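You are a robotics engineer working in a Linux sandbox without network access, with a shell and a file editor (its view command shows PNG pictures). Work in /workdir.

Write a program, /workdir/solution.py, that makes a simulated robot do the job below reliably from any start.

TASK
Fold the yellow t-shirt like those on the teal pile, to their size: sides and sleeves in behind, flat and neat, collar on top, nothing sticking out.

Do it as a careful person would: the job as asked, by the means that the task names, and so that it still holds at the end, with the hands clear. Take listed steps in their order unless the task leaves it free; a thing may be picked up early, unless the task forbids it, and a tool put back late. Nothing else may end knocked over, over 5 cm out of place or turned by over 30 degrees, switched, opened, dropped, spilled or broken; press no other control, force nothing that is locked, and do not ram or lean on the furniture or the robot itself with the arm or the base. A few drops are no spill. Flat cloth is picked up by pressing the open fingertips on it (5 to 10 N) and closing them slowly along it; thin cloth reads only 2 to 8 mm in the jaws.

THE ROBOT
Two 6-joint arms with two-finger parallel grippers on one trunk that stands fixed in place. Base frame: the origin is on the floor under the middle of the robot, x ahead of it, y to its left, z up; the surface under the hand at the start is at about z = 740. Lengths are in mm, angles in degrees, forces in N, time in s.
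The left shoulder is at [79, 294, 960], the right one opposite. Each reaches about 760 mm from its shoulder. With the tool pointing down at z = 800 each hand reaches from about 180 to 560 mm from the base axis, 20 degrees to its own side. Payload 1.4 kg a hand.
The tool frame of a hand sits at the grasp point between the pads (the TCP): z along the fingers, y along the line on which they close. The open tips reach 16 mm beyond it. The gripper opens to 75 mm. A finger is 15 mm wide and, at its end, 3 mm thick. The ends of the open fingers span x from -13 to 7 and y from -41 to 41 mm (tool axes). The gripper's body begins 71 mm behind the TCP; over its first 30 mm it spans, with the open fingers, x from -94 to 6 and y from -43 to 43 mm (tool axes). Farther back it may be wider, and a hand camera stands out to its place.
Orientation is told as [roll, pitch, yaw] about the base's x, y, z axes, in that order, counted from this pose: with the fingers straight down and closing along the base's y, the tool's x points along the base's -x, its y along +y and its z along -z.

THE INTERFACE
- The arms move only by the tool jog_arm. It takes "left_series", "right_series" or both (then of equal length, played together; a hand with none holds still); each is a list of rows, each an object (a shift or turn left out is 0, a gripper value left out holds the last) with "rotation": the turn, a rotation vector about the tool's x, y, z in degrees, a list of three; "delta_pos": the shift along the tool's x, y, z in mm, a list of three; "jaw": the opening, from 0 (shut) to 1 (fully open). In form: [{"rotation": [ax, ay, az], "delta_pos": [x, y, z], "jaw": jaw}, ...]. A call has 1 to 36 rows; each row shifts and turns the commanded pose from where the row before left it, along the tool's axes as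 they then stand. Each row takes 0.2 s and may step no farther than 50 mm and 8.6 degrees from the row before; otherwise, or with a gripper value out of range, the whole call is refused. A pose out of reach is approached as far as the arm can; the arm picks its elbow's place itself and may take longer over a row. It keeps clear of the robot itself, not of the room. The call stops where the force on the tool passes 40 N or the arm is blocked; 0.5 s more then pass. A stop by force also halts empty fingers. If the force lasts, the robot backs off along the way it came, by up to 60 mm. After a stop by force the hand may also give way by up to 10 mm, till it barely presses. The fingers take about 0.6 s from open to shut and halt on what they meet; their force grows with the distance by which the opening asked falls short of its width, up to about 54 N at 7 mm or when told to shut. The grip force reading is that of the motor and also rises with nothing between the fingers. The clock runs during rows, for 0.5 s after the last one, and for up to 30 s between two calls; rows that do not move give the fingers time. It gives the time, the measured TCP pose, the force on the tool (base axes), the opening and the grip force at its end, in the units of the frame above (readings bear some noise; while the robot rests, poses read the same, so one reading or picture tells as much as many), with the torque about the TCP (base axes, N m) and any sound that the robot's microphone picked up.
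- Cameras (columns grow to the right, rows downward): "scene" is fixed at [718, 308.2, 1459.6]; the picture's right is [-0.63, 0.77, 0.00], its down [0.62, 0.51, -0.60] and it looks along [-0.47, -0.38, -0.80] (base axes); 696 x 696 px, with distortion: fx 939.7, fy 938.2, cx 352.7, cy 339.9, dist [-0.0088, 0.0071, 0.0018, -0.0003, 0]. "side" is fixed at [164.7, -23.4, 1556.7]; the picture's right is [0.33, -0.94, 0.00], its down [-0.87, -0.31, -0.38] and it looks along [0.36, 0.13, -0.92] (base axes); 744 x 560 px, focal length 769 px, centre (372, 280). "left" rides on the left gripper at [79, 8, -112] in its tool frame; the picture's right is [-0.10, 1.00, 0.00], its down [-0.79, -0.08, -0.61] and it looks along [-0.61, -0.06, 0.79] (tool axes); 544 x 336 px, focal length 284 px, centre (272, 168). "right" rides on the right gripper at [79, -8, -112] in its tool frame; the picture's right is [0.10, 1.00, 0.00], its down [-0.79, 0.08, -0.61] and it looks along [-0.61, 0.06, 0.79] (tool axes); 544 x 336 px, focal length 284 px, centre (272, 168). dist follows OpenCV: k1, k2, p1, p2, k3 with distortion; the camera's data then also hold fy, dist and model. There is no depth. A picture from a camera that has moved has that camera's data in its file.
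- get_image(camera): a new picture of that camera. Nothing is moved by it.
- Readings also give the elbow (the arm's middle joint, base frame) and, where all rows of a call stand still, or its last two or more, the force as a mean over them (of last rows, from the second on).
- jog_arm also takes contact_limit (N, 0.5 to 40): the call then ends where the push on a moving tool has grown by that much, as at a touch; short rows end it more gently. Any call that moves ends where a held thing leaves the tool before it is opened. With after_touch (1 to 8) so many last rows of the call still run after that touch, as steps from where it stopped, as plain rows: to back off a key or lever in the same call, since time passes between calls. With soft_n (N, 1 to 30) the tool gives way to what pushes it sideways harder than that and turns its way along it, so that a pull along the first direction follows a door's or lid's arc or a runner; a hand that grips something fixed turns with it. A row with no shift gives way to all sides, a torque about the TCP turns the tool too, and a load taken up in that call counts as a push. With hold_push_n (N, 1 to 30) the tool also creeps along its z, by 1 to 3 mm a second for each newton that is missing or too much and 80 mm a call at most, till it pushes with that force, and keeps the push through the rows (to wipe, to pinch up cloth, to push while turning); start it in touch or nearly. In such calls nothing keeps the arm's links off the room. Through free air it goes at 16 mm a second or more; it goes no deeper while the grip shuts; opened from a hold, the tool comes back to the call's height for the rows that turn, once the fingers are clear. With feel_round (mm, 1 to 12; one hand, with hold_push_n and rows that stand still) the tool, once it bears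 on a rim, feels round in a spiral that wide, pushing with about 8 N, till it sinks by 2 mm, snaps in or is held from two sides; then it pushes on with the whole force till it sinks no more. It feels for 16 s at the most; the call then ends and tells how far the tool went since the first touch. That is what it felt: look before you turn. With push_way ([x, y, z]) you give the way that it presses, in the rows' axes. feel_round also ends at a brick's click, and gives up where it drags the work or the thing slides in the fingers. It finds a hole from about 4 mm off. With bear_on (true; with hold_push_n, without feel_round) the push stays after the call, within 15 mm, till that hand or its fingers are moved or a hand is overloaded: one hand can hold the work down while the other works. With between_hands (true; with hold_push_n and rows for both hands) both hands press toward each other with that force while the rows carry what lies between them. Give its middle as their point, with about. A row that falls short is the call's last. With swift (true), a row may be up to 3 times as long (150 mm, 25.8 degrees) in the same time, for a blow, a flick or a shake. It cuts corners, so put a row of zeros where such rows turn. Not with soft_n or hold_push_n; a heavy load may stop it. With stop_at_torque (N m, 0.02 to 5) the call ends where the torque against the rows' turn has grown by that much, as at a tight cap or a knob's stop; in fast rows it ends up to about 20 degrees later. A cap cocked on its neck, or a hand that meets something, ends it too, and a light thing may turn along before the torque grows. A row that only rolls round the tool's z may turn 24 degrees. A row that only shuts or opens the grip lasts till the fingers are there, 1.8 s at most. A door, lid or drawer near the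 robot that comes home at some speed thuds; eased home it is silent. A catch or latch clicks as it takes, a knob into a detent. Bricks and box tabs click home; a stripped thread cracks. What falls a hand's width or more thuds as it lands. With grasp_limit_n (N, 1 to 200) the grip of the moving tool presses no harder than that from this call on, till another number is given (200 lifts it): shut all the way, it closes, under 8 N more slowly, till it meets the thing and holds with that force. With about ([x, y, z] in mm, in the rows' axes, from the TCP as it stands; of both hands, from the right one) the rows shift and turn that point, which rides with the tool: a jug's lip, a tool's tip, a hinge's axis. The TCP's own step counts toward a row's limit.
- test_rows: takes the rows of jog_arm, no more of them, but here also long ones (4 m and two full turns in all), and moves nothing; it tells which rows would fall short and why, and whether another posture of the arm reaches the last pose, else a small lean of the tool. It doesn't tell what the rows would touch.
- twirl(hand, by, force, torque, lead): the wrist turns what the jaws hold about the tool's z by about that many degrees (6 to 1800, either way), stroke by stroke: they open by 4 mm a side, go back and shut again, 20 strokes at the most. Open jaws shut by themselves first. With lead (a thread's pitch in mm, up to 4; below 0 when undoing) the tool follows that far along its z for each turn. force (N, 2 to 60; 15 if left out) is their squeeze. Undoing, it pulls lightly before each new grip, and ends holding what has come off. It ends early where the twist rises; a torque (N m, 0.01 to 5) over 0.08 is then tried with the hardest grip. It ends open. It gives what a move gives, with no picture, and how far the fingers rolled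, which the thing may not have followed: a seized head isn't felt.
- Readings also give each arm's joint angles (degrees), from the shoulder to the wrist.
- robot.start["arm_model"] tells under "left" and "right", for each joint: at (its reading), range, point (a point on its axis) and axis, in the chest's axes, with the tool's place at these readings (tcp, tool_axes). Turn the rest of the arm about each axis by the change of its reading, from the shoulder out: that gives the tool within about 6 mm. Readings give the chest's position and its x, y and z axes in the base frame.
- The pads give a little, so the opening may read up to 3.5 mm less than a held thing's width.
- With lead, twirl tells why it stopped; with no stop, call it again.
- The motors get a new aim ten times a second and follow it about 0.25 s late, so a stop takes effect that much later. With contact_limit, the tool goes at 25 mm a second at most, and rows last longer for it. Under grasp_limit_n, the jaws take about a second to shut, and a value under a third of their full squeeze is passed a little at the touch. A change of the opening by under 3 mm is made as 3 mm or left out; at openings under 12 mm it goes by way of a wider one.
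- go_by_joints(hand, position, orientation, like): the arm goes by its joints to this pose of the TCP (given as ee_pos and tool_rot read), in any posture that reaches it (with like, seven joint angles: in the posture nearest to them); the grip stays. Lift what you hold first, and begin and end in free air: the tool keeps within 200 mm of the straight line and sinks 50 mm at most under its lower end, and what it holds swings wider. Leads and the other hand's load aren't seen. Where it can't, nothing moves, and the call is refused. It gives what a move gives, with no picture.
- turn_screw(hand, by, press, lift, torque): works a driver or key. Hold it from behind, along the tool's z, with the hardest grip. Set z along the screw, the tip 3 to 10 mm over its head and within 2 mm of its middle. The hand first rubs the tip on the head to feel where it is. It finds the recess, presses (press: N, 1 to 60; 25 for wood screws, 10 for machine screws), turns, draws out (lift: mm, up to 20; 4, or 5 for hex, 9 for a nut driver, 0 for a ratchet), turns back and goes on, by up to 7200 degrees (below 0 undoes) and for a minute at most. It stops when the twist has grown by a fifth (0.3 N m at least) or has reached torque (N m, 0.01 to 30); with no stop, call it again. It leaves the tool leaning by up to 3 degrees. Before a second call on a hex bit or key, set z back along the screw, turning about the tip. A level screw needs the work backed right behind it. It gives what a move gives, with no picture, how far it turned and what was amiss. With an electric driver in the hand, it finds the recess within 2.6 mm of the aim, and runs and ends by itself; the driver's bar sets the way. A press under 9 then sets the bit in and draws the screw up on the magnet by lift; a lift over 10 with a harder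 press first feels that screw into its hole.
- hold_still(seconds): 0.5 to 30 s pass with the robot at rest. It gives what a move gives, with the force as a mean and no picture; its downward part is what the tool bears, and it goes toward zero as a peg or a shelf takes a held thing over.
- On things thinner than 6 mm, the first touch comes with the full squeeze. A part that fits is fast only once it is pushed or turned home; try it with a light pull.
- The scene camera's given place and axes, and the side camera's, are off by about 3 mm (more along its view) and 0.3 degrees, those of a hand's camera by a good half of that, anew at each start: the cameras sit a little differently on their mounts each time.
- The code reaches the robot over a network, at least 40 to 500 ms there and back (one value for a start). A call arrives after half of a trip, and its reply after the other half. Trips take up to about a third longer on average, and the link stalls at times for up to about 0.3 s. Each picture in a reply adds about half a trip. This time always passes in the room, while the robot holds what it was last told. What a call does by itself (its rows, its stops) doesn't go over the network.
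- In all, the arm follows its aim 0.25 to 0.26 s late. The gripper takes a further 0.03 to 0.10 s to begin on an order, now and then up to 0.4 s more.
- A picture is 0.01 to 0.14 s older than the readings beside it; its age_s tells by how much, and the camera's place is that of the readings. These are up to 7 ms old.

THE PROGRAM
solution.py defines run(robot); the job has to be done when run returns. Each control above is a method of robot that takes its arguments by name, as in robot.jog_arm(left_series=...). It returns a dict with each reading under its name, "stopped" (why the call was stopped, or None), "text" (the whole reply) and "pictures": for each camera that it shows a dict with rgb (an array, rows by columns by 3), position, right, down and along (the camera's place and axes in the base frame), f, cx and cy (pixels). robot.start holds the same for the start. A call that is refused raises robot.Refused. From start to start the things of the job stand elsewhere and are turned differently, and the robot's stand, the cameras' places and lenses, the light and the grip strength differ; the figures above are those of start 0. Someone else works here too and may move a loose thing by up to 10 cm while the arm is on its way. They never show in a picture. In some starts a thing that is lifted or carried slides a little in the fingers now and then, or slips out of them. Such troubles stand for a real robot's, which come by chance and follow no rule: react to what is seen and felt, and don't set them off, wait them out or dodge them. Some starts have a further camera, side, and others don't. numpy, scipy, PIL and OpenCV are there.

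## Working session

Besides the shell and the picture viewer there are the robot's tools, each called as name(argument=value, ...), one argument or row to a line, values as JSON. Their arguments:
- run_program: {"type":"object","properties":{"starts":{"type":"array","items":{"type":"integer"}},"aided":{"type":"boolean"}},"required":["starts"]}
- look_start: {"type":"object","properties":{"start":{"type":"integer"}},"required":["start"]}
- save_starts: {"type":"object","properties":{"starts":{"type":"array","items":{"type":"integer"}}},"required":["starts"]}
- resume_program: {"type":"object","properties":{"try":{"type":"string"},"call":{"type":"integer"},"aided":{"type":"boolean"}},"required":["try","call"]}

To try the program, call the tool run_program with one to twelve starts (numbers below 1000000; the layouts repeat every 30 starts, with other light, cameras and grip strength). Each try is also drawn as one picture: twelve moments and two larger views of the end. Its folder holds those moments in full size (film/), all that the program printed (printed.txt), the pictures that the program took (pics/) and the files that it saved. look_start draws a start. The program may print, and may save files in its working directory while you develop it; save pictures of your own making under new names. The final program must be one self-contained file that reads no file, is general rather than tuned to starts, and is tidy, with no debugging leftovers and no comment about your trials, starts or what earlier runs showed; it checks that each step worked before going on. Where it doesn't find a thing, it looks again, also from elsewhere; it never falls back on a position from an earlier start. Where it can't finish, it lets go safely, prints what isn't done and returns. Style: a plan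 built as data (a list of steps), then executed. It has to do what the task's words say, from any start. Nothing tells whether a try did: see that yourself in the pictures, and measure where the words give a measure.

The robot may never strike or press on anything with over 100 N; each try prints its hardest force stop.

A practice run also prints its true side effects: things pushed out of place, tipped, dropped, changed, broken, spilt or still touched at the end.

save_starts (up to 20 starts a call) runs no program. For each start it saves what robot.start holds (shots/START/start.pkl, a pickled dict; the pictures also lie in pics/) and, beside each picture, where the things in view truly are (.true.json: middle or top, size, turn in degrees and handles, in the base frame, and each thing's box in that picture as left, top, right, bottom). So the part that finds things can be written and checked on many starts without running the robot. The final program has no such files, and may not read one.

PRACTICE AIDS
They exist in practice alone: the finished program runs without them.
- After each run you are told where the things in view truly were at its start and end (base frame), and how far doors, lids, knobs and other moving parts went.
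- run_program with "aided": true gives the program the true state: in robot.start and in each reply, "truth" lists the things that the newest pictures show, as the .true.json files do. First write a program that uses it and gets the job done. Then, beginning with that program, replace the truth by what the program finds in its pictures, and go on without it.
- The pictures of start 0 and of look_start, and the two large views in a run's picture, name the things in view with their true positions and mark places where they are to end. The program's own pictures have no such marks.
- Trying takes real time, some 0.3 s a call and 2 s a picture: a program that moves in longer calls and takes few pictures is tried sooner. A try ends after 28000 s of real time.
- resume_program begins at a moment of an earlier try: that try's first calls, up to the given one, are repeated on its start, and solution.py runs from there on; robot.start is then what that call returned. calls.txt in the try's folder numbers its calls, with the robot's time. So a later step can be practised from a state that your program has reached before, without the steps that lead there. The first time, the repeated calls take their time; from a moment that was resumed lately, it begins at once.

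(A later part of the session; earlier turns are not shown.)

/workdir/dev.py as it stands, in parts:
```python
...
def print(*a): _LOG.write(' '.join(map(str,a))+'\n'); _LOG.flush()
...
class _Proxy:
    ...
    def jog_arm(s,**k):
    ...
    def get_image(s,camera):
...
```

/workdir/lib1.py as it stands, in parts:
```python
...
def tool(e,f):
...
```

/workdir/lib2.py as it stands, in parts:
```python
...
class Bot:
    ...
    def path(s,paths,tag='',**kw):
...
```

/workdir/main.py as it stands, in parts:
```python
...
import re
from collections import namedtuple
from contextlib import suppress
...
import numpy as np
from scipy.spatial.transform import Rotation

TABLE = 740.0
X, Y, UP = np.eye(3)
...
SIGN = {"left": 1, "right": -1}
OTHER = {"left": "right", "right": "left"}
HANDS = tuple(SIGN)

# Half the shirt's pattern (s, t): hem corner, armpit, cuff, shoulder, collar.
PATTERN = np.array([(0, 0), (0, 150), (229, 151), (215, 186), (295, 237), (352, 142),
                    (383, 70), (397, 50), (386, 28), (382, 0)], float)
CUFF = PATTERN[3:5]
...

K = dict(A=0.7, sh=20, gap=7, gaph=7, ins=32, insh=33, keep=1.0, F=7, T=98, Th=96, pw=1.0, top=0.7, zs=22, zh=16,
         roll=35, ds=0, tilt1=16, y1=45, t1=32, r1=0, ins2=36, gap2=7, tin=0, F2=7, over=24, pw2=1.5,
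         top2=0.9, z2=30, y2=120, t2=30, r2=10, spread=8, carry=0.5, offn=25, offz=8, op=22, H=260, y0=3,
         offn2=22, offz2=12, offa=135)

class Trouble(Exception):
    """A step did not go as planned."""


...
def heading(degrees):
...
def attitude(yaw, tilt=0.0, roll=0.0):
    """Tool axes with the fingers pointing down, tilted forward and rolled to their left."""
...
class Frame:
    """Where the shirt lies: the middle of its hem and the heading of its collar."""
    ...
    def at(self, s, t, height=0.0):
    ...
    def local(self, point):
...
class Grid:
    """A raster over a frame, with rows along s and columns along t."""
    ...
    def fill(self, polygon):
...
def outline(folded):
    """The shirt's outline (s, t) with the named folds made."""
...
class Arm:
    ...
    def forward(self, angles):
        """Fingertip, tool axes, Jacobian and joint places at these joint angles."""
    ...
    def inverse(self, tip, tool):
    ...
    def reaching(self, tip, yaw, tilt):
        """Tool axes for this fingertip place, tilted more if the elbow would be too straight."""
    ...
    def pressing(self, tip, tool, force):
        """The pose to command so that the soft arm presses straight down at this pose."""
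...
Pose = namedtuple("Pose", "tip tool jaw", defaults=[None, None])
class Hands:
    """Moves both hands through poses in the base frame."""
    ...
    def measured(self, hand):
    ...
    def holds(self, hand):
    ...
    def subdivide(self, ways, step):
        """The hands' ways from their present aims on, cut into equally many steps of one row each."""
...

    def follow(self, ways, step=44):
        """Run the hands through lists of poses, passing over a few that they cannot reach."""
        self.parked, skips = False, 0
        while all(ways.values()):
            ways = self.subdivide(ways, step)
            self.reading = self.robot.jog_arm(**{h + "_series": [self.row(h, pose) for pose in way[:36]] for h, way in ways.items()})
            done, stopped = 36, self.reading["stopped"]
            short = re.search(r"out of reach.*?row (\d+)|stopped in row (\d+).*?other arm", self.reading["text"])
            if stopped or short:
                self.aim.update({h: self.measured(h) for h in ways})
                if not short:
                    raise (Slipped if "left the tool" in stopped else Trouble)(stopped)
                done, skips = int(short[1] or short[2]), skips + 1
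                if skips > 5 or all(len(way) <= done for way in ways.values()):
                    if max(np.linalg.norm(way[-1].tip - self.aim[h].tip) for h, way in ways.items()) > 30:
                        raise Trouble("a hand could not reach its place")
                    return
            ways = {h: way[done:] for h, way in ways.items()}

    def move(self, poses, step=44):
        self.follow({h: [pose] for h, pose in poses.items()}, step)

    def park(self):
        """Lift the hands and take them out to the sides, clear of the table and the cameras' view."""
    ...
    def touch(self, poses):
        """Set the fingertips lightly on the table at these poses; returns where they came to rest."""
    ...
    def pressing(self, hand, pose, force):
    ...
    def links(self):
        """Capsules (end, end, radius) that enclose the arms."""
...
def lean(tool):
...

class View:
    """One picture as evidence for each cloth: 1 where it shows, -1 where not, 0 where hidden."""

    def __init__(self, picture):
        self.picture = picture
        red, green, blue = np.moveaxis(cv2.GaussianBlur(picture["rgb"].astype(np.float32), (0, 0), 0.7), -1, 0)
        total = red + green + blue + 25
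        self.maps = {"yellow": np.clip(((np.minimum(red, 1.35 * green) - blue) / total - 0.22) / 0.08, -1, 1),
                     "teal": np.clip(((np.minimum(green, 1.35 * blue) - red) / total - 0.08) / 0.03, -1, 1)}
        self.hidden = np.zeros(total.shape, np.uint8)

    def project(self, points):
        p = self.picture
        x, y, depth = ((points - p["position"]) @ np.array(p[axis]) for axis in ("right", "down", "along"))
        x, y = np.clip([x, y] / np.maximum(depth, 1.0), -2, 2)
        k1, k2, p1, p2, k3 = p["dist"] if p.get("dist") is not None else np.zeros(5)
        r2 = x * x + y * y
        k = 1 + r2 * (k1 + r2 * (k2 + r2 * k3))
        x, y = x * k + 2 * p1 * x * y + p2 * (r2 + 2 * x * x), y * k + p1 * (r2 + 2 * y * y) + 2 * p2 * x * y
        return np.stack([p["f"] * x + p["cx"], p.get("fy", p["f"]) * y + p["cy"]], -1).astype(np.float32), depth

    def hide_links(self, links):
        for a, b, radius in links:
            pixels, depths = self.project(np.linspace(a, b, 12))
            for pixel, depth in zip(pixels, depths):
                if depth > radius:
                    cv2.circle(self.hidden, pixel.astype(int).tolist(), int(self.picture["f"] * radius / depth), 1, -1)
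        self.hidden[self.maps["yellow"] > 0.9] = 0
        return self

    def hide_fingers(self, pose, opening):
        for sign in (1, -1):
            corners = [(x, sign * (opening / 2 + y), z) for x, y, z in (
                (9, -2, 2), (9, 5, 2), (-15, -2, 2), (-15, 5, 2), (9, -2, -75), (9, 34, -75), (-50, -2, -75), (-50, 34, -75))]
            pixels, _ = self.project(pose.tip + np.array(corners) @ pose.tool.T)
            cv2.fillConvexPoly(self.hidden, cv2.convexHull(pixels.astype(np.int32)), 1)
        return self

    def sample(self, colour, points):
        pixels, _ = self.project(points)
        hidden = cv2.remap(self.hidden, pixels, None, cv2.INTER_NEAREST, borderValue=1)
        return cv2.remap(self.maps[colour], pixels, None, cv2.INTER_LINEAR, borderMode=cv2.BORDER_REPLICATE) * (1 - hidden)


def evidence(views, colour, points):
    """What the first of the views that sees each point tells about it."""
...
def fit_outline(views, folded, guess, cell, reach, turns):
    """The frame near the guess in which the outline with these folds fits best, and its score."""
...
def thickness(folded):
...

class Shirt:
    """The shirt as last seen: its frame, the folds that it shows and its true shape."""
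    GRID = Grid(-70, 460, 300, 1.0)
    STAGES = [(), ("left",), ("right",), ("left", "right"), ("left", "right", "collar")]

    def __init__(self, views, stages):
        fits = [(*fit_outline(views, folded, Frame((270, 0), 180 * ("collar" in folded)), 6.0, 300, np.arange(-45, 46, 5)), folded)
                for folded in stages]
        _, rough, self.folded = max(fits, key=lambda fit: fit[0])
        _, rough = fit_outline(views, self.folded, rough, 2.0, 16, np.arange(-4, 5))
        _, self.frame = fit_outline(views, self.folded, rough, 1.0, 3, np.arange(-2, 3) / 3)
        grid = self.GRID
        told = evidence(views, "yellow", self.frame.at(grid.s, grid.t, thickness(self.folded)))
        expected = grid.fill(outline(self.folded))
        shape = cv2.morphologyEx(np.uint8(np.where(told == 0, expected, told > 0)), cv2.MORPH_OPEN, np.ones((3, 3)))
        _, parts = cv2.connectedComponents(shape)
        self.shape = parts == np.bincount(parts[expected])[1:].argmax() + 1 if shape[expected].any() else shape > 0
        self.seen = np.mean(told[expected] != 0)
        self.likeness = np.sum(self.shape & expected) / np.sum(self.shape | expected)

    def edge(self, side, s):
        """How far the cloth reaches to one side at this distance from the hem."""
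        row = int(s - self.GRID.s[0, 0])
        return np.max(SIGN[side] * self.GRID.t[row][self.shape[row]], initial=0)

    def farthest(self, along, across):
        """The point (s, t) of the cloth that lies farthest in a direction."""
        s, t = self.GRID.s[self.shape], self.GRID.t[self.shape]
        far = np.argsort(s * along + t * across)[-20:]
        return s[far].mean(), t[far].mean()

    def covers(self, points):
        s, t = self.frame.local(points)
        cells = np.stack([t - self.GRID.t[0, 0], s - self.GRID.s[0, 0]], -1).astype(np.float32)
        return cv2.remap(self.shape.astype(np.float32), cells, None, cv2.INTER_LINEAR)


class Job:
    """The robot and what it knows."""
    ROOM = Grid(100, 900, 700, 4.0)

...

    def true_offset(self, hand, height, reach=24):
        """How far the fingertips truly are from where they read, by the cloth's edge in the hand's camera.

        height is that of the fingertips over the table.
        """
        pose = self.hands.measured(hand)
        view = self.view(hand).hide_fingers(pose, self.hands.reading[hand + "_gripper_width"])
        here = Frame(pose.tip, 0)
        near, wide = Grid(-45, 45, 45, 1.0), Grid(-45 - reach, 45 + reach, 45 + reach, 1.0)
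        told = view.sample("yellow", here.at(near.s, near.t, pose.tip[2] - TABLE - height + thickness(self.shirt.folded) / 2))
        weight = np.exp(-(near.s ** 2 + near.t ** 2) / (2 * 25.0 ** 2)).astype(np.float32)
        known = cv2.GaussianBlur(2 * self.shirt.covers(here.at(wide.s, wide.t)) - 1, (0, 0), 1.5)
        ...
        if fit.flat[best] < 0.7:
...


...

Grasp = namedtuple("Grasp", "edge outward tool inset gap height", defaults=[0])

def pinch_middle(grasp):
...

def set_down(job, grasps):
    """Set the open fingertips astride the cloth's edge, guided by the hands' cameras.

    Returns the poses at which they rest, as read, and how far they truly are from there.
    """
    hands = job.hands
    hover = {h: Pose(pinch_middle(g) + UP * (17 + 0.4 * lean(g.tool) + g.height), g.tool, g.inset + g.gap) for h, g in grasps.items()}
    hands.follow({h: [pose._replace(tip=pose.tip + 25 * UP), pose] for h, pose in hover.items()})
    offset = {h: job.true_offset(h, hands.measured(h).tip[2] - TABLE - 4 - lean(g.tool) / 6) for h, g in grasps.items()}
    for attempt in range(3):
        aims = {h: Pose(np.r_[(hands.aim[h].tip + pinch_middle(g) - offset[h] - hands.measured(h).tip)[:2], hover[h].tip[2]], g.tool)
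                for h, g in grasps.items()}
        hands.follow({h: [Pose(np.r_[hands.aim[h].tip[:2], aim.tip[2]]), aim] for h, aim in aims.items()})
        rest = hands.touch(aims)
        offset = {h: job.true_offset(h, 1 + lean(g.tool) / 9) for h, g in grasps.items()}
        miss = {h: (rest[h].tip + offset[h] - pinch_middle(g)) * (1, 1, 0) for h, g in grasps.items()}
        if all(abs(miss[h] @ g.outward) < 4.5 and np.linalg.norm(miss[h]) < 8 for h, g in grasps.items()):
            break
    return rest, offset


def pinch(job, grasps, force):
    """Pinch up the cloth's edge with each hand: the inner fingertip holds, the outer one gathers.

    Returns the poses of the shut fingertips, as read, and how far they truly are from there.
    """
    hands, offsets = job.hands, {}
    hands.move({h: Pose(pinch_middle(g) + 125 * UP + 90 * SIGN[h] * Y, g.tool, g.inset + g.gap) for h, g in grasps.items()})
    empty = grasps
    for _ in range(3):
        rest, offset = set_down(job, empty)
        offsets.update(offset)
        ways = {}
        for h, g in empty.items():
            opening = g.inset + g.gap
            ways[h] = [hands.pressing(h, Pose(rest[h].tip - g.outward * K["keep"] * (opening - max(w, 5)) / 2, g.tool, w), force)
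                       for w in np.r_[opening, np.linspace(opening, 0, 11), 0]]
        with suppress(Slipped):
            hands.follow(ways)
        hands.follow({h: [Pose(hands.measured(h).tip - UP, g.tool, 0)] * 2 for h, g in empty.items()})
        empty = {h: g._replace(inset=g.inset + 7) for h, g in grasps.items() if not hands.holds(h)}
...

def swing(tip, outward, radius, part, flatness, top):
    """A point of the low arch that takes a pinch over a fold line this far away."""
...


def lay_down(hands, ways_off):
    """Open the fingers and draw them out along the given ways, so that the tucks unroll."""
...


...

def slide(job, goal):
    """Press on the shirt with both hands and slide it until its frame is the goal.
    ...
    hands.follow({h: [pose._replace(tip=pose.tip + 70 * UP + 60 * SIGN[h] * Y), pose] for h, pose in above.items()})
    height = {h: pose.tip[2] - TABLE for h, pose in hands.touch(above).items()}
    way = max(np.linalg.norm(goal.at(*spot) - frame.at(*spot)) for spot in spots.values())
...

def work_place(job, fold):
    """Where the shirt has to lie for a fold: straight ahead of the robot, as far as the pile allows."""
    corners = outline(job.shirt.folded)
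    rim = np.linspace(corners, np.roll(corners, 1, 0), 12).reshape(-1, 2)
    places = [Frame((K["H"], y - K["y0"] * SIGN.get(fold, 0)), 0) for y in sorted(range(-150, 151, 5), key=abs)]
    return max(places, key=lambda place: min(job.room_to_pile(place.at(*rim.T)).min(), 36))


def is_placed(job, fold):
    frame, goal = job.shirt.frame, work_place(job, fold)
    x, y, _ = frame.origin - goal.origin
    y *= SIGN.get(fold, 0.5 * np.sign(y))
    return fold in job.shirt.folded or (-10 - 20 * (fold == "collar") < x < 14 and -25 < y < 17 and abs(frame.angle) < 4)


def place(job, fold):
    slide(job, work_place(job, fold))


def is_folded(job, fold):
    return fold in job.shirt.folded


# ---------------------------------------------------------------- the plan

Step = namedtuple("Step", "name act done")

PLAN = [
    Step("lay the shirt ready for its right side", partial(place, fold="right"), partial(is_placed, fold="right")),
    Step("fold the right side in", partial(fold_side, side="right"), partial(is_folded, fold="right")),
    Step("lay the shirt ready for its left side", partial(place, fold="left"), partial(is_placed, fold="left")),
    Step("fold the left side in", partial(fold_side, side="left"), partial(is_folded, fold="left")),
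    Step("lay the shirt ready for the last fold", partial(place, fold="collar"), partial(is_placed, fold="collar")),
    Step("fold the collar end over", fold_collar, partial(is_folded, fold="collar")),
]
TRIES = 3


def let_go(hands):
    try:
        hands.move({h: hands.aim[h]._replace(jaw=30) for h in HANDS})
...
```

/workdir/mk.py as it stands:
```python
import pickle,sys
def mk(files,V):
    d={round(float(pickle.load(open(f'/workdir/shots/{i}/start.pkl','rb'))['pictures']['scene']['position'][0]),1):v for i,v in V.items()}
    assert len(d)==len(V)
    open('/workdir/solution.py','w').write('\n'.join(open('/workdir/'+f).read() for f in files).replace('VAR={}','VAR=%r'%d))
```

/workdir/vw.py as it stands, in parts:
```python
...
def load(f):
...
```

View /workdir/view/z.png

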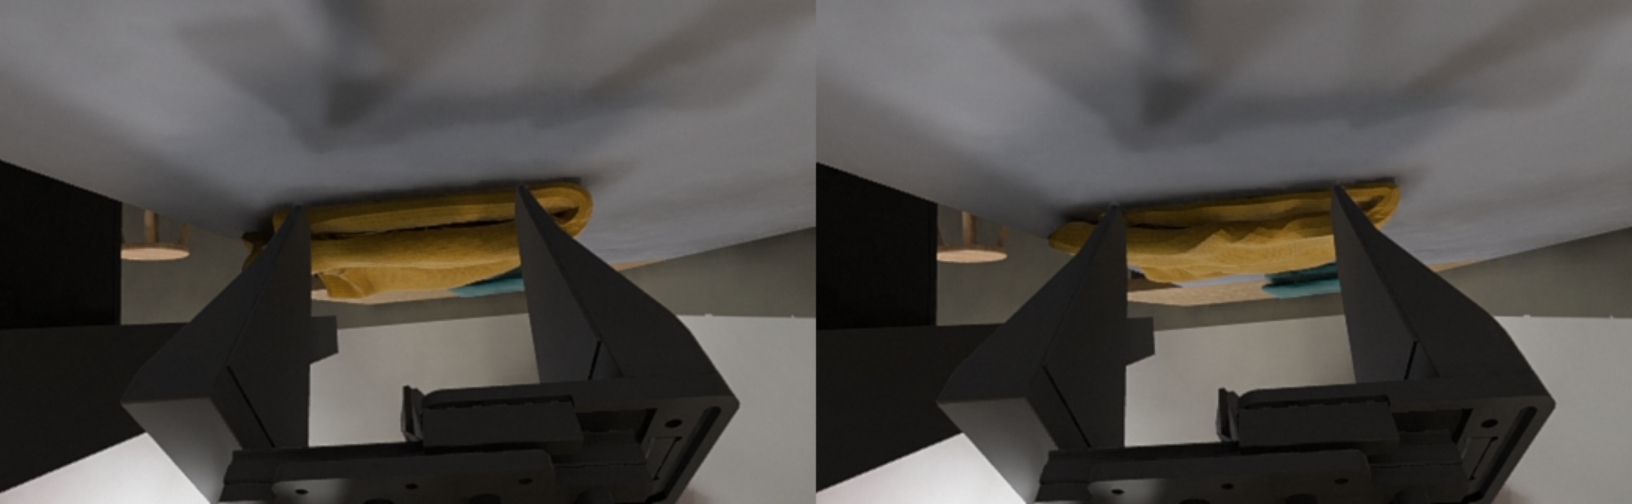

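```bash
cd /workdir && sed -n 8,34p runs/018_start12/log.txt | cut -c1-170; grep -h '!!' runs/01[5-7]*/log.txt | sed 's/row [0-9]*/row N/g' | sort | uniq -c | sort -rn | head; python3 - <<'E'
import pickle
r=pickle.load(open('/workdir/shots/12/start.pkl','rb'))
print(r.keys()); print({k:v for k,v in r['pictures']['left'].items() if k!='rgb'})
E
```

```text
[6] TRUTH top 784.0 c [333.0, -2.0, 756.0] [[264.0, -45.0, 753.0], [266.0, 36.0, 748.0], [274.0, 76.0, 756.0], [319.0, -36.0, 755.0]] [236.0, -3.0, 742.0]
[6] LOOK ('left', 'right', 'collar') [424.0, -1.0] 179.7 seen 1.00 like 0.934 L [91, 94, 96, 85] R [89, 92, 93, 90] s -4 198 rect [190.0, 203.0]
[7 10s t=110.3] _run:706 l cmd=[410.0, 61.0, 800.0] tip=[413.9, 64.2, 800.3] rot=[-1.0, -32.0, -74.0] F=[-4.0, 3.0, 1.0] w=29.9 g=0.1
[7 10s t=110.3] _run:706 r cmd=[410.0, -63.0, 800.0] tip=[410.5, -65.0, 801.2] rot=[0.0, -32.0, 74.0] F=[-4.0, -2.0, 0.0] w=30.1 g=0.0
[8 18s t=112.8] _run:708 l cmd=[377.0, 87.0, 713.0] tip=[399.7, 73.2, 747.7] rot=[-4.0, -29.0, -72.0] F=[-5.0, 4.0, 18.0] w=30.1 g=0.4
[8 18s t=112.8] _run:708 r cmd=[376.0, -89.0, 713.0] tip=[394.0, -73.7, 746.0] rot=[4.0, -29.0, 72.0] F=[-3.0, -3.0, 17.0] w=30.1 g=0.9
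[9 25s t=114.6] _run:708 l cmd=[410.0, 61.0, 800.0] tip=[412.2, 65.7, 793.4] rot=[-1.0, -32.0, -73.0] F=[3.0, -1.0, -1.0] w=29.9 g=0.0
[9 25s t=114.6] _run:708 r cmd=[410.0, -63.0, 800.0] tip=[409.9, -65.4, 796.5] rot=[1.0, -32.0, 74.0] F=[-1.0, -0.0, -1.0] w=30.1 g=0.1
[10 27s t=115.5] _run:706 l cmd=[410.0, 39.0, 800.0] tip=[413.3, 42.8, 800.0] rot=[-0.0, -32.0, -74.0] F=[-3.0, 2.0, 0.0] w=29.9 g=0.0
[10 27s t=115.5] _run:706 r cmd=[410.0, -41.0, 800.0] tip=[410.6, -45.3, 802.5] rot=[0.0, -32.0, 74.0] F=[-2.0, -1.0, 0.0] w=30.1 g=0.1
[11 34s t=118.0] _run:708 l cmd=[377.0, 67.0, 710.0] tip=[401.2, 50.3, 749.6] rot=[-3.0, -30.0, -72.0] F=[-4.0, 4.0, 18.0] w=30.1 g=1.1
[11 34s t=118.0] _run:708 r cmd=[376.0, -69.0, 711.0] tip=[401.1, -49.5, 750.9] rot=[2.0, -30.0, 73.0] F=[-3.0, -2.0, 17.0] w=29.9 g=0.1
[12 41s t=119.8] _run:708 l cmd=[410.0, 39.0, 800.0] tip=[410.2, 45.4, 793.5] rot=[-2.0, -31.0, -73.0] F=[-3.0, 2.0, -3.0] w=29.9 g=0.1
[12 41s t=119.8] _run:708 r cmd=[410.0, -41.0, 800.0] tip=[410.0, -47.3, 796.1] rot=[1.0, -31.0, 74.0] F=[3.0, 2.0, -1.0] w=29.9 g=0.0
[13 43s t=123.5] park:233 l cmd=[270.0, 480.0, 930.0] tip=[271.6, 477.0, 928.9] rot=[0.0, 0.0, 30.0] F=[-2.0, -3.0, -0.0] w=29.9 g=0.0
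[13 43s t=123.5] park:233 r cmd=[270.0, -480.0, 930.0] tip=[270.3, -478.9, 930.5] rot=[0.0, 0.0, -30.0] F=[-2.0, 3.0, -1.0] w=30.1 g=0.0
[14] TRUTH top 780.0 c [335.0, -3.0, 754.0] [[264.0, -49.0, 750.0], [268.0, 35.0, 747.0], [277.0, 74.0, 755.0], [320.0, -36.0, 756.0]] [237.0, -5.0, 742.0]
[14] LOOK ('left', 'right', 'collar') [425.0, -4.0] 179.3 seen 1.00 like 0.934 L [86, 93, 97, 85] R [88, 91, 93, 91] s -2 199 rect [202.0, 191.0]
[15 47s t=127.9] _run:706 l cmd=[364.0, 44.0, 800.0] tip=[367.3, 48.4, 799.8] rot=[-1.0, -32.0, -74.0] F=[-4.0, 3.0, 0.0] w=29.9 g=0.0
[15 47s t=127.9] _run:706 r cmd=[364.0, -46.0, 800.0] tip=[364.8, -50.5, 800.9] rot=[0.0, -32.0, 74.0] F=[-4.0, -3.0, 2.0] w=30.1 g=0.1
[16 54s t=130.2] _run:708 l cmd=[333.0, 73.0, 716.0] tip=[356.5, 56.1, 750.0] rot=[-2.0, -29.0, -72.0] F=[-5.0, 4.0, 20.0] w=29.9 g=0.2
[16 54s t=130.2] _run:708 r cmd=[333.0, -75.0, 716.0] tip=[354.2, -54.3, 751.7] rot=[2.0, -30.0, 73.0] F=[-3.0, -4.0, 19.0] w=29.9 g=0.1
[17 62s t=131.9] _run:708 l cmd=[364.0, 44.0, 800.0] tip=[367.3, 47.5, 796.0] rot=[-1.0, -31.0, -74.0] F=[-2.0, -0.0, -0.0] w=29.9 g=0.1
[17 62s t=131.9] _run:708 r cmd=[364.0, -46.0, 800.0] tip=[366.1, -47.7, 798.4] rot=[0.0, -32.0, 74.0] F=[4.0, 2.0, -2.0] w=30.1 g=0.0
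[18 63s t=133.0] _run:706 l cmd=[314.0, 45.0, 800.0] tip=[317.8, 46.8, 798.4] rot=[-1.0, -32.0, -74.0] F=[4.0, -1.0, 0.0] w=29.9 g=0.1
[18 63s t=133.0] _run:706 r cmd=[314.0, -45.0, 800.0] tip=[317.4, -45.7, 799.8] rot=[0.0, -32.0, 74.0] F=[2.0, 2.0, -0.0] w=30.1 g=0.0
[19 70s t=135.3] _run:708 l cmd=[286.0, 75.0, 720.0] tip=[309.2, 51.2, 751.6] rot=[-2.0, -30.0, -73.0] F=[-4.0, 6.0, 22.0] w=29.9 g=0.5
      4   !! left hand out of reach, approached as far as the arm can: row N (row N: the arm would meet the robot's body; short by 33.0 mm and 4.0 degrees)
      3   !! stopped in row N (right hand): the arm was blocked; the commanded pose is now the measured one
      3   !! stopped in row N (left hand): the held thing left the tool; the commanded pose is now the measured one
      2   !! left hand out of reach, approached as far as the arm can: row N (row N: the arm would meet the robot's body; short by 6.0 mm and 1.0 degrees)
      2   !! left hand out of reach, approached as far as the arm can: row N (row N: the arm would meet the robot's body; short by 35.0 mm and 4.0 degrees)
      2   !! left hand out of reach, approached as far as the arm can: row N (row N: the arm would meet the robot's body; short by 34.0 mm and 4.0 degrees)
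      2   !! left hand out of reach, approached as far as the arm can: row N (row N: the arm would meet the robot's body; short by 32.0 mm and 4.0 degrees)
      2   !! left hand out of reach, approached as far as the arm can: row N (row N: the arm would meet the other arm; short by 6.0 mm and 1.0 degrees)
      1   !! stopped in row N (right hand): the held thing left the tool; the commanded pose is now the measured one
      1   !! stopped in row N (left hand): the arm was blocked (arm near the other arm); the commanded pose is now the measured one
dict_keys(['stopped', 'text', 'time', 'left_ee_pos', 'left_tool_rot', 'left_wrist_force', 'left_moment', 'left_gripper_width', 'left_grip_force', 'left_joint angles', 'left_elbow', 'right_ee_pos', 'right_tool_rot', 'right_wrist_force', 'right_moment', 'right_gripper_width', 'right_grip_force', 'right_joint angles', 'right_elbow', 'chest position', 'chest axes', 'pictures', 'arm_model'])
{'position': array([ 233.8,  123.2, 1093.4]), 'right': array([ 0.1007,  0.9949, -0.0051]), 'down': array([ 0.7873, -0.0766,  0.6118]), 'along': array([ 0.6083, -0.0657, -0.791 ]), 'f': 284.1, 'cx': 272.0, 'cy': 168.0, 'age_s': 0.043}
```

```bash
cd /workdir && cp main.py main_017.py && python3 - <<'E'
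import re
s=open('main.py').read()
def rep(a,b,new):
    global s
    i=s.index(a); j=s.index(b,i) if b else len(s)
    s=s[:i]+new+s[j:]
s=s.replace("from collections import namedtuple","from collections import Counter, namedtuple")
s=s.replace("from scipy.spatial.transform import Rotation","from scipy.optimize import minimize\nfrom scipy.spatial.transform import Rotation")
rep("K = dict(","class Trouble","""K = dict(A=0.75, sh=20, gap=7, gaph=7, ins=32, insh=33, F=7, T=95, Th=93, pw=1.0, top=0.7, zs=22, zh=16,
         roll=35, tilt1=16, y1=45, t1=32, ins2=36, gap2=7, F2=7, over=12, pw2=1.5,
         top2=0.9, z2=30, y2=120, t2=30, r2=20, spread=8, carry=0.5, offn=30, offz=8, op=22, H=270, y0=3,
         op2=26, offn2=22, offz2=12, offa=135, patF=4, patz=12, patj=30, pats=[(16, 58), (60, 45), (110, 45)])


""")
rep("    def follow(self","    def move(self",'''    def follow(self, ways, step=44):
        """Run the hands through lists of poses, passing over a few that they cannot reach."""
        self.parked, skips = False, 0
        while all(ways.values()):
            ways = self.subdivide(ways, step)
            self.reading = self.robot.jog_arm(**{h + "_series": [self.row(h, pose) for pose in way[:ROWS]] for h, way in ways.items()})
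            done, stopped = ROWS, self.reading["stopped"]
            if stopped:
                self.aim.update({h: self.measured(h) for h in ways})
                raise (Slipped if "left the tool" in stopped else Trouble)(stopped)
            short = dict(re.findall(r"(left|right) hand out of reach.*?row (\\d+)", self.reading["text"]))
            if short:
                done, skips = min(map(int, short.values())), skips + 1
                self.aim.update({h: self.measured(h) if h in short else way[done - 1]._replace(jaw=None) for h, way in ways.items()})
                if skips > 3 or all(len(way) <= done for way in ways.values()):
                    if max(np.linalg.norm(way[-1].tip - self.aim[h].tip) for h, way in ways.items()) > 30:
                        raise Trouble("a hand could not reach its place")
                    return
            ways = {h: way[done:] for h, way in ways.items()}

''')
s=s.replace('HANDS = tuple(SIGN)\n','HANDS = tuple(SIGN)\nROWS = 36  # in one call of jog_arm\nNEAREST = 275.0  # x at which an upright hand still clears the trunk\n')
rep("class View:","    def hide_links",'''class View:
    """One picture as evidence for each cloth: 1 where it shows, -1 where not, 0 where hidden."""

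    def __init__(self, picture):
        self.picture = picture
        self.axes = np.column_stack([picture[axis] for axis in ("right", "down", "along")])
        red, green, blue = np.moveaxis(cv2.GaussianBlur(picture["rgb"].astype(np.float32), (0, 0), 0.7), -1, 0)
        total = red + green + blue + 25
        self.maps = {"yellow": np.clip(((np.minimum(red, 1.35 * green) - blue) / total - 0.22) / 0.08, -1, 1),
                     "teal": np.clip(((np.minimum(green, 1.35 * blue) - red) / total - 0.08) / 0.03, -1, 1)}
        self.hidden = np.zeros(total.shape, np.uint8)

    def project(self, points):
        p = self.picture
        x, y, depth = np.moveaxis((points - p["position"]) @ self.axes, -1, 0)
        x, y = np.clip([x, y] / np.maximum(depth, 1.0), -2, 2)
        k1, k2, p1, p2, k3 = p["dist"] if p.get("dist") is not None else np.zeros(5)
        r2 = x * x + y * y
        k = 1 + r2 * (k1 + r2 * (k2 + r2 * k3))
        x, y = x * k + 2 * p1 * x * y + p2 * (r2 + 2 * x * x), y * k + p1 * (r2 + 2 * y * y) + 2 * p2 * x * y
        return np.stack([p["f"] * x + p["cx"], p.get("fy", p["f"]) * y + p["cy"]], -1).astype(np.float32), depth

''')
rep("    def hide_fingers","    def sample",'''    def hide_gripper(self, pose, opening):
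        finger = np.array([(x, opening / 2 + y, z) for x, y, z in (
            (9, -2, 2), (9, 5, 2), (-15, -2, 2), (-15, 5, 2), (9, -2, -75), (9, 34, -75), (-50, -2, -75), (-50, 34, -75))])
        body = np.array([(x, y, -72) for x in (20, -94) for y in (-75, 75)])
        for corners in (finger, finger * (1, -1, 1), body):
            pixels, _ = self.project(pose.tip + corners @ pose.tool.T)
            cv2.fillConvexPoly(self.hidden, cv2.convexHull(pixels.astype(np.int32)), 1)
        return self

    def align(self, others, points):
        """Turn this camera by the few degrees that make it agree best with other views at these points."""
        known = {colour: cv2.GaussianBlur(evidence(others, colour, points), (0, 0), 1.5) for colour in self.maps}
        axes = self.axes

        def discord(turn):
            self.axes = Rotation.from_rotvec(turn, degrees=True).as_matrix() @ axes
            return turn @ turn + sum(np.maximum(-told * self.sample(colour, points), 0).sum() for colour, told in known.items())

        discord(minimize(discord, np.zeros(3), method="Powell", options={"xtol": 0.05, "ftol": 0.01}).x)
        return self

''')
rep("class Shirt:","    def true_offset",'''class Shirt:
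    """The shirt as last seen: its frame, the folds that it shows and its true shape."""
    GRID = Grid(-70, 460, 300, 1.0)
    STAGES = [(), ("left",), ("right",), ("left", "right"), ("left", "right", "collar")]

    def __init__(self, views):
        fits = [(*fit_outline(views, folded, Frame((270, 0), 180 * ("collar" in folded)), 6.0, 300, np.arange(-45, 46, 5)), folded)
                for folded in self.STAGES]
        _, rough, self.folded = max(fits, key=lambda fit: fit[0])
        _, rough = fit_outline(views, self.folded, rough, 2.0, 16, np.arange(-4, 5))
        _, self.frame = fit_outline(views, self.folded, rough, 1.0, 3, np.arange(-2, 3) / 3)
        self.points = self.frame.at(self.GRID.s, self.GRID.t, thickness(self.folded))
        told = evidence(views, "yellow", self.points)
        expected = self.GRID.fill(outline(self.folded))
        shape = cv2.morphologyEx(np.uint8(np.where(told == 0, expected, told > 0)), cv2.MORPH_OPEN, np.ones((3, 3)))
        _, parts = cv2.connectedComponents(shape)
        self.shape = parts == np.bincount(parts[expected])[1:].argmax() + 1 if shape[expected].any() else shape > 0
        self.seen = np.mean(told[expected] > 0)
        self.likeness = np.sum(self.shape & expected) / np.sum(self.shape | expected)

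    def edge(self, side, s):
        """How far the cloth reaches to one side at this distance from the hem."""
        row = int(s - self.GRID.s[0, 0])
        return np.max(SIGN[side] * self.GRID.t[row][self.shape[row]], initial=0)

    def farthest(self, along, across):
        """The point (s, t) of the cloth that lies farthest in a direction."""
        s, t = self.GRID.s[self.shape], self.GRID.t[self.shape]
        far = np.argsort(s * along + t * across)[-20:]
        return s[far].mean(), t[far].mean()

    def covers(self, points):
        s, t = self.frame.local(points)
        cells = np.stack([t - self.GRID.t[0, 0], s - self.GRID.s[0, 0]], -1).astype(np.float32)
        return cv2.remap(self.shape.astype(np.float32), cells, None, cv2.INTER_LINEAR)


class Job:
    """The robot and what it knows."""
    ROOM = Grid(100, 900, 700, 4.0)

    def __init__(self, robot):
        self.robot, self.hands = robot, Hands(robot)
        self.cameras = [name for name in ("side", "scene") if name in robot.start["pictures"]]
        self.shirt = self.pile_distance = None
        self.patted = False

    def view(self, camera):
        view = View(self.robot.get_image(camera=camera)["pictures"][camera])
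        if camera in HANDS:
            return view.hide_gripper(self.hands.measured(camera), self.hands.reading[camera + "_gripper_width"])
        return view.hide_links(self.hands.links())

    def look(self):
        """Find the shirt and the pile. Where the fixed cameras show too little, the hands look from above."""
        self.hands.park()
        room = Frame((0, 0), 0).at(self.ROOM.s, self.ROOM.t, 15)
        views = [self.view(name) for name in self.cameras]
        self.shirt = Shirt(views)
        for h in HANDS:
            if self.shirt.seen < 0.75:
                self.hands.move({h: Pose(np.array([290.0, SIGN[h] * 110, 1010]), attitude(0, -10), 75)})
                views.append(self.view(h).align(views, room))
                self.hands.park()
                self.shirt = Shirt(views)
        teal = cv2.morphologyEx(np.uint8(evidence(views, "teal", room + 10 * UP) > 0), cv2.MORPH_OPEN, np.ones((5, 5)))
        self.pile_distance = np.minimum(cv2.distanceTransform(1 - teal, cv2.DIST_L2, 5), 250) * self.ROOM.cell

    def confirm(self):
        """Make sure that the shirt has not been moved since the last look."""
        yellow = self.view(self.cameras[0]).sample("yellow", self.shirt.points) > 0.9
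        outside = cv2.distanceTransform(np.uint8(~self.shirt.shape), cv2.DIST_L2, 3)
        if np.sum(yellow & (outside > 7) & (outside < 40)) > 600:
            raise Trouble("the shirt has been moved")

    def room_to_pile(self, points):
        cells = (points[..., :2] - (self.ROOM.s[0, 0], self.ROOM.t[0, 0])) / self.ROOM.cell
        rows, columns = np.moveaxis(np.clip(cells.astype(int), 0, np.array(self.ROOM.s.shape) - 1), -1, 0)
        return self.pile_distance[rows, columns]

''')
s=s.replace('''        pose = self.hands.measured(hand)
        view = self.view(hand).hide_fingers(pose, self.hands.reading[hand + "_gripper_width"])
''','''        pose, view = self.hands.measured(hand), self.view(hand)
''')
rep("def set_down","def swing",'''def set_down(job, grasps):
    """Set the open fingertips astride the cloth's edge, guided by the hands' cameras.

    Returns the poses at which they rest, as read, and how far they truly are from there.
    """
    hands = job.hands
    hover = {h: Pose(pinch_middle(g) + UP * (17 + 0.4 * lean(g.tool)), g.tool, g.inset + g.gap) for h, g in grasps.items()}
    hands.follow({h: [pose._replace(tip=pose.tip + 25 * UP), pose] for h, pose in hover.items()})
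    job.confirm()
    offset = {h: job.true_offset(h, hands.measured(h).tip[2] - TABLE - 4 - lean(g.tool) / 6) for h, g in grasps.items()}
    for _ in range(3):
        aims = {}
        for h, g in grasps.items():
            x, y, _ = hands.aim[h].tip + pinch_middle(g) - offset[h] - hands.measured(h).tip
            aims[h] = Pose(np.array([max(x, NEAREST), y, hover[h].tip[2]]), g.tool)
        hands.follow({h: [Pose(np.r_[hands.aim[h].tip[:2], aim.tip[2]]), aim] for h, aim in aims.items()})
        rest = hands.touch(aims)
        offset = {h: job.true_offset(h, 1 + lean(g.tool) / 9) for h, g in grasps.items()}
        miss = {h: (rest[h].tip + offset[h] - pinch_middle(g)) * (1, 1, 0) for h, g in grasps.items()}
        if all(abs(miss[h] @ g.outward) < 4.5 and np.linalg.norm(miss[h]) < 10 for h, g in grasps.items()):
            break
    return rest, offset


def pinch(job, grasps, force):
    """Pinch up the cloth's edge with each hand: the inner fingertip holds, the outer one gathers.

    Returns the poses of the shut fingertips, as read, and how far they truly are from there.
    """
    hands, offsets = job.hands, {}
    hands.move({h: Pose(pinch_middle(g) + 125 * UP + 90 * SIGN[h] * Y, g.tool, g.inset + g.gap) for h, g in grasps.items()})
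    empty = grasps
    for _ in range(3):
        rest, offset = set_down(job, empty)
        offsets.update(offset)
        ways = {}
        for h, g in empty.items():
            opening = g.inset + g.gap
            ways[h] = [hands.pressing(h, Pose(rest[h].tip - g.outward * (opening - max(w, 5)) / 2, g.tool, w), force)
                       for w in np.r_[opening, np.linspace(opening, 0, 11), 0]]
        with suppress(Slipped):
            hands.follow(ways)
        hands.follow({h: [Pose(hands.measured(h).tip - UP, g.tool, 0)] * 2 for h, g in empty.items()})
        empty = {h: g._replace(inset=g.inset + 7) for h, g in grasps.items() if not hands.holds(h)}
        if not empty:
            return {h: Pose(hands.measured(h).tip, g.tool) for h, g in grasps.items()}, offsets
        hands.follow({h: [Pose(hands.aim[h].tip + 8 * UP, jaw=20), Pose(hands.aim[h].tip + 30 * UP)] for h in empty})
    raise Trouble("the pinch missed the cloth")


''')
s=s.replace('Grasp = namedtuple("Grasp", "edge outward tool inset gap height", defaults=[0])','Grasp = namedtuple("Grasp", "edge outward tool inset gap")')
rep("def lay_down","def slide",'''def lay_down(hands, ways_off, opening):
    """Open the fingers and draw them out by the given shifts, so that the tucks unroll."""
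    hands.move({h: hands.aim[h]._replace(jaw=opening) for h in ways_off})
    hands.follow({h: [Pose(hands.aim[h].tip + way), Pose(hands.aim[h].tip + way + 37 * UP)] for h, way in ways_off.items()}, step=20)


def fold_side(job, side):
    """Turn one side in: the side's own hand takes the cuff, the other one the hem corner."""
    hands, frame, sign, helper = job.hands, job.shirt.frame, SIGN[side], OTHER[side]
    outward = sign * frame.v
    cuff = CUFF[0] + K["A"] * (CUFF[1] - CUFF[0])
    slant = sign * np.degrees(np.arctan2(*(CUFF[1] - CUFF[0])[::-1]))
    shut, offset = pinch(job, {
        side: Grasp(frame.at(cuff[0], sign * cuff[1]), heading(frame.angle + slant + sign * 90),
                    attitude(frame.angle + slant, 10), K["ins"], K["gap"]),
        helper: Grasp(frame.at(K["sh"], sign * PATTERN[1, 1]), outward, attitude(frame.angle), K["insh"], K["gaph"])}, K["F"])
    ways = {h: [] for h in HANDS}
    for part in np.arange(1, 13) / 12:
        for h, line, drop in ((side, K["T"], K["zs"]), (helper, K["Th"], K["zh"])):
            radius = sign * frame.local(shut[h].tip + offset[h])[1] - line
            tip = swing(shut[h].tip, outward, radius, part, K["pw"], K["top"]) + part * (drop * UP + K["carry"] * offset[h])
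            ways[h].append(Pose(tip, hands.arm[h].reaching(tip, frame.angle + slant * np.cos(np.pi * part), 10 + K["tilt1"] * part) if h == side
                                else attitude(frame.angle, 0, sign * K["roll"] * part)))
    hands.follow(ways, step=30)
    lay_down(hands, {helper: -K["offn"] * outward + K["offz"] * UP,
                     side: K["offn"] * heading(frame.angle - slant - sign * 90) + K["offz"] * UP}, K["op"])


def fold_collar(job):
    """Take both shoulders and lay them on the hem, which turns the front of the collar up."""
    hands, shirt, frame = job.hands, job.shirt, job.shirt.frame
    grasps = {}
    for h, sign in SIGN.items():
        corner = frame.at(*shirt.farthest(0.55, 0.83 * sign))
        grasps[h] = Grasp(corner, heading(frame.angle + sign * (90 - K["y1"])),
                          hands.arm[h].reaching(corner - 8 * X, frame.angle - sign * K["y1"], K["t1"]), K["ins2"], K["gap2"])
    shut, offset = pinch(job, grasps, K["F2"])
    line = (shirt.farthest(1, 0)[0] - K["over"]) / 2
    ways = {h: [shut[h]] for h in HANDS}
    for part in np.arange(1, 17) / 16:
        eased = (1 - np.cos(np.pi * part)) / 2
        for h, sign in SIGN.items():
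            radius = frame.local(shut[h].tip + offset[h])[0] - line
            tip = swing(shut[h].tip, frame.u, radius, part, K["pw2"], K["top2"])
            ways[h].append(Pose(tip + part * (K["z2"] * UP + K["carry"] * offset[h]) + eased * K["spread"] * sign * frame.v,
                                attitude(frame.angle - sign * (K["y1"] + (K["y2"] - K["y1"]) * eased),
                                         lean(shut[h].tool) * (1 - eased) + K["t2"] * eased, sign * K["r2"] * eased)))
    hands.follow(ways, step=30)
    lay_down(hands, {h: K["offn2"] * heading(frame.angle + sign * K["offa"]) + K["offz2"] * UP for h, sign in SIGN.items()}, K["op2"])


def pat(job):
    """Press the packet flat with the fingertips, from the fold toward the collar."""
    hands, frame = job.hands, job.shirt.frame
    for number, (s, t) in enumerate(K["pats"]):
        above = {h: Pose(frame.at(s, -sign * t, 62), attitude(-sign * 75, 32), K["patj"]) for h, sign in SIGN.items()}
        if number == 0:
            hands.follow({h: [pose._replace(tip=pose.tip + 50 * UP + 90 * SIGN[h] * Y), pose] for h, pose in above.items()})
            job.confirm()
        hands.follow({h: [pose, hands.pressing(h, pose._replace(tip=pose.tip - (62 - K["patz"]) * UP), K["patF"])]
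                      for h, pose in above.items()}, step=15)
        hands.move(above, step=25)
    job.patted = True


''')
s=s.replace('''    height = {h: pose.tip[2] - TABLE for h, pose in hands.touch(above).items()}''','''    job.confirm()
    height = {h: pose.tip[2] - TABLE for h, pose in hands.touch(above).items()}''')
rep("def work_place",None,'''def work_place(job, fold):
    """Where the shirt has to lie for a fold: straight ahead of the robot, as far as the pile allows."""
    corners = outline(job.shirt.folded)
    rim = np.linspace(corners, np.roll(corners, 1, 0), 12).reshape(-1, 2)
    places = [Frame((K["H"] - 4 * len(job.shirt.folded), y - K["y0"] * SIGN.get(fold, 0)), 0) for y in sorted(range(-150, 151, 5), key=abs)]
    return max(places, key=lambda place: min(job.room_to_pile(place.at(*rim.T)).min(), 36))


def is_placed(job, fold):
    frame, goal = job.shirt.frame, work_place(job, fold)
    x, y, _ = frame.origin - goal.origin
    y *= SIGN.get(fold, 0.5 * np.sign(y))
    return fold in job.shirt.folded or (abs(x) < 11 and -25 < y < 17 and abs(frame.angle) < 4)


def place(job, fold):
    slide(job, work_place(job, fold))


def is_folded(job, fold):
    return fold in job.shirt.folded


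def is_found(job):
    return job.shirt.seen > 0.5 and job.shirt.likeness > 0.6


def is_patted(job):
    return job.patted


# ---------------------------------------------------------------- the plan

Step = namedtuple("Step", "name act done")

PLAN = [
    Step("find the shirt", Job.look, is_found),
    Step("lay the shirt ready for its right side", partial(place, fold="right"), partial(is_placed, fold="right")),
    Step("fold the right side in", partial(fold_side, side="right"), partial(is_folded, fold="right")),
    Step("lay the shirt ready for its left side", partial(place, fold="left"), partial(is_placed, fold="left")),
    Step("fold the left side in", partial(fold_side, side="left"), partial(is_folded, fold="left")),
    Step("lay the shirt ready for the last fold", partial(place, fold="collar"), partial(is_placed, fold="collar")),
    Step("fold the collar end over", fold_collar, partial(is_folded, fold="collar")),
    Step("pat the packet flat", pat, is_patted),
]
TRIES = 4


def let_go(hands):
    with suppress(Trouble):
        hands.move({h: hands.aim[h]._replace(jaw=30) for h in HANDS})
    hands.park()


def run(robot):
    """Look, take the first step that the shirt shows is still open, and look again."""
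    job, tries = Job(robot), Counter()
    job.look()
    while open_steps := [step for step in PLAN if not step.done(job)]:
        step = open_steps[0]
        tries[step.name] += 1
        if tries[step.name] > TRIES:
            print("Not done:", "; ".join(step.name for step in open_steps))
            return
        try:
            step.act(job)
        except Trouble as trouble:
            print(f"{step.name}: {trouble}")
            let_go(job.hands)
        job.look()
''')
open('main.py','w').write(s)
E
python3 - <<'E'
import sys; sys.path.insert(0,'/workdir')
import pickle,time,numpy as np,cv2
import main as m
for i in (0,7,16,29):
    r=pickle.load(open(f'/workdir/shots/{i}/start.pkl','rb'))
    t=time.time(); v=[m.View(r['pictures'][c]) for c in('side','scene')]; s=m.Shirt(v); print(i,s.folded,s.frame.origin,s.frame.angle,s.seen,s.likeness,time.time()-t)
p=r['pictures']['left']
class R: start=r
h=m.Hands(R); v=m.View(p).hide_gripper(h.measured('left'),75)
im=p['rgb'].copy(); im[v.hidden>0,0]=255; cv2.imwrite('/workdir/view/z.png',im[:,:,::-1])
for hnd in m.HANDS:
    a=h.arm[hnd].inverse(np.array([290.0,m.SIGN[hnd]*110,1010]),m.attitude(0,-10)); print(a,h.arm[hnd].forward(a)[0],h.arm[hnd].limits.T)
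E
```

```text
0 () [353.14169626  63.41075349 740.        ] 2.3333333333333335 0.9376742801641759 0.9324027481344156 0.52335524559021
7 ('right',) [220.91304679 106.98154612 740.        ] 2.0 0.8860647663921525 0.8196807561138305 0.5215935707092285
16 () [319.74544894 100.13231044 740.        ] 3.3333333333333335 0.9591675282764671 0.9509616133302188 0.5059199333190918
29 ('left',) [266.39716277 112.35161178 740.        ] 10.0 0.9084253175868476 0.8192367223204228 0.5195944309234619
[31.92672277 23.44761063 67.33271449 88.         84.73538284 31.53976139] [ 326.61868263   87.18082461 1004.53980708] [[-148.  -88.    2.  -88.    2. -118.]
 [ 173.  118.  175.   88.  178.  118.]]
[31.92509353 23.47049223 67.29847952 88.         84.72574632 31.53872036] [ 326.65123351  -87.16164185 1004.54486242] [[-148.  -88.    2.  -88.    2. -118.]
 [ 173.  118.  175.   88.  178.  118.]]
```

View /workdir/view/z.png

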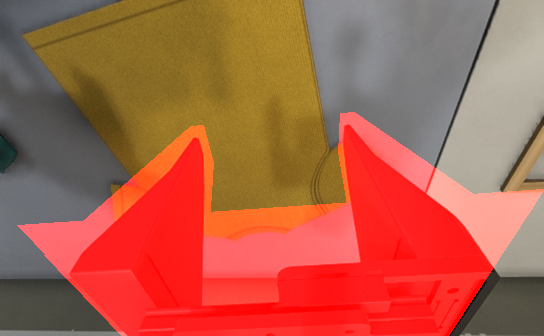

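```bash
cd /workdir && python3 - <<'E'
s=open('main.py').read()
s=s.replace("[(x, y, -72) for x in (20, -94) for y in (-75, 75)]","[(x, y, -82) for x in (6, -94) for y in (-60, 60)]")
s=s.replace("Pose(np.array([290.0, SIGN[h] * 110, 1010]), attitude(0, -10), 75)","Pose(np.array([430.0, SIGN[h] * 240, 990]), attitude(-SIGN[h] * 85), 75)")
open('main.py','w').write(s)
d=open('dev.py').read()
d=d.replace("def run(robot):\n    K.update","_init=Job.__init__\ndef _init2(job,robot):\n    _init(job,robot)\n    if K.get('noside'): job.cameras=['scene']\nJob.__init__=_init2\ndef run(robot):\n    K.update")
open('dev.py','w').write(d)
E
python3 - <<'E'
import sys; sys.path.insert(0,'/workdir')
import pickle,time,numpy as np,cv2
import main as m
r=pickle.load(open(f'/workdir/shots/29/start.pkl','rb'))
p=r['pictures']['left']
class R: start=r
h=m.Hands(R); v=m.View(p).hide_gripper(h.measured('left'),75)
print((v.hidden[:,272]>0).argmax())
for hnd in m.HANDS:
    a=h.arm[hnd].inverse(np.array([430.0,m.SIGN[hnd]*240,990]),m.attitude(-m.SIGN[hnd]*85)); print(a,h.arm[hnd].forward(a)[0])
from mk import mk
import os; os.chdir('/workdir'); mk(['main.py','dev.py'],{})
E
```

```text
267
[ 15.51804267  27.31038743  64.57938148  88.          90.00522008
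 -69.47581206] [430.50263788 239.86042588 989.96939343]
[ 15.51792673  27.32428988  64.56066572  88.          89.99504558
 -69.47645557] [ 430.50868122 -239.85874514  989.96915362]
```

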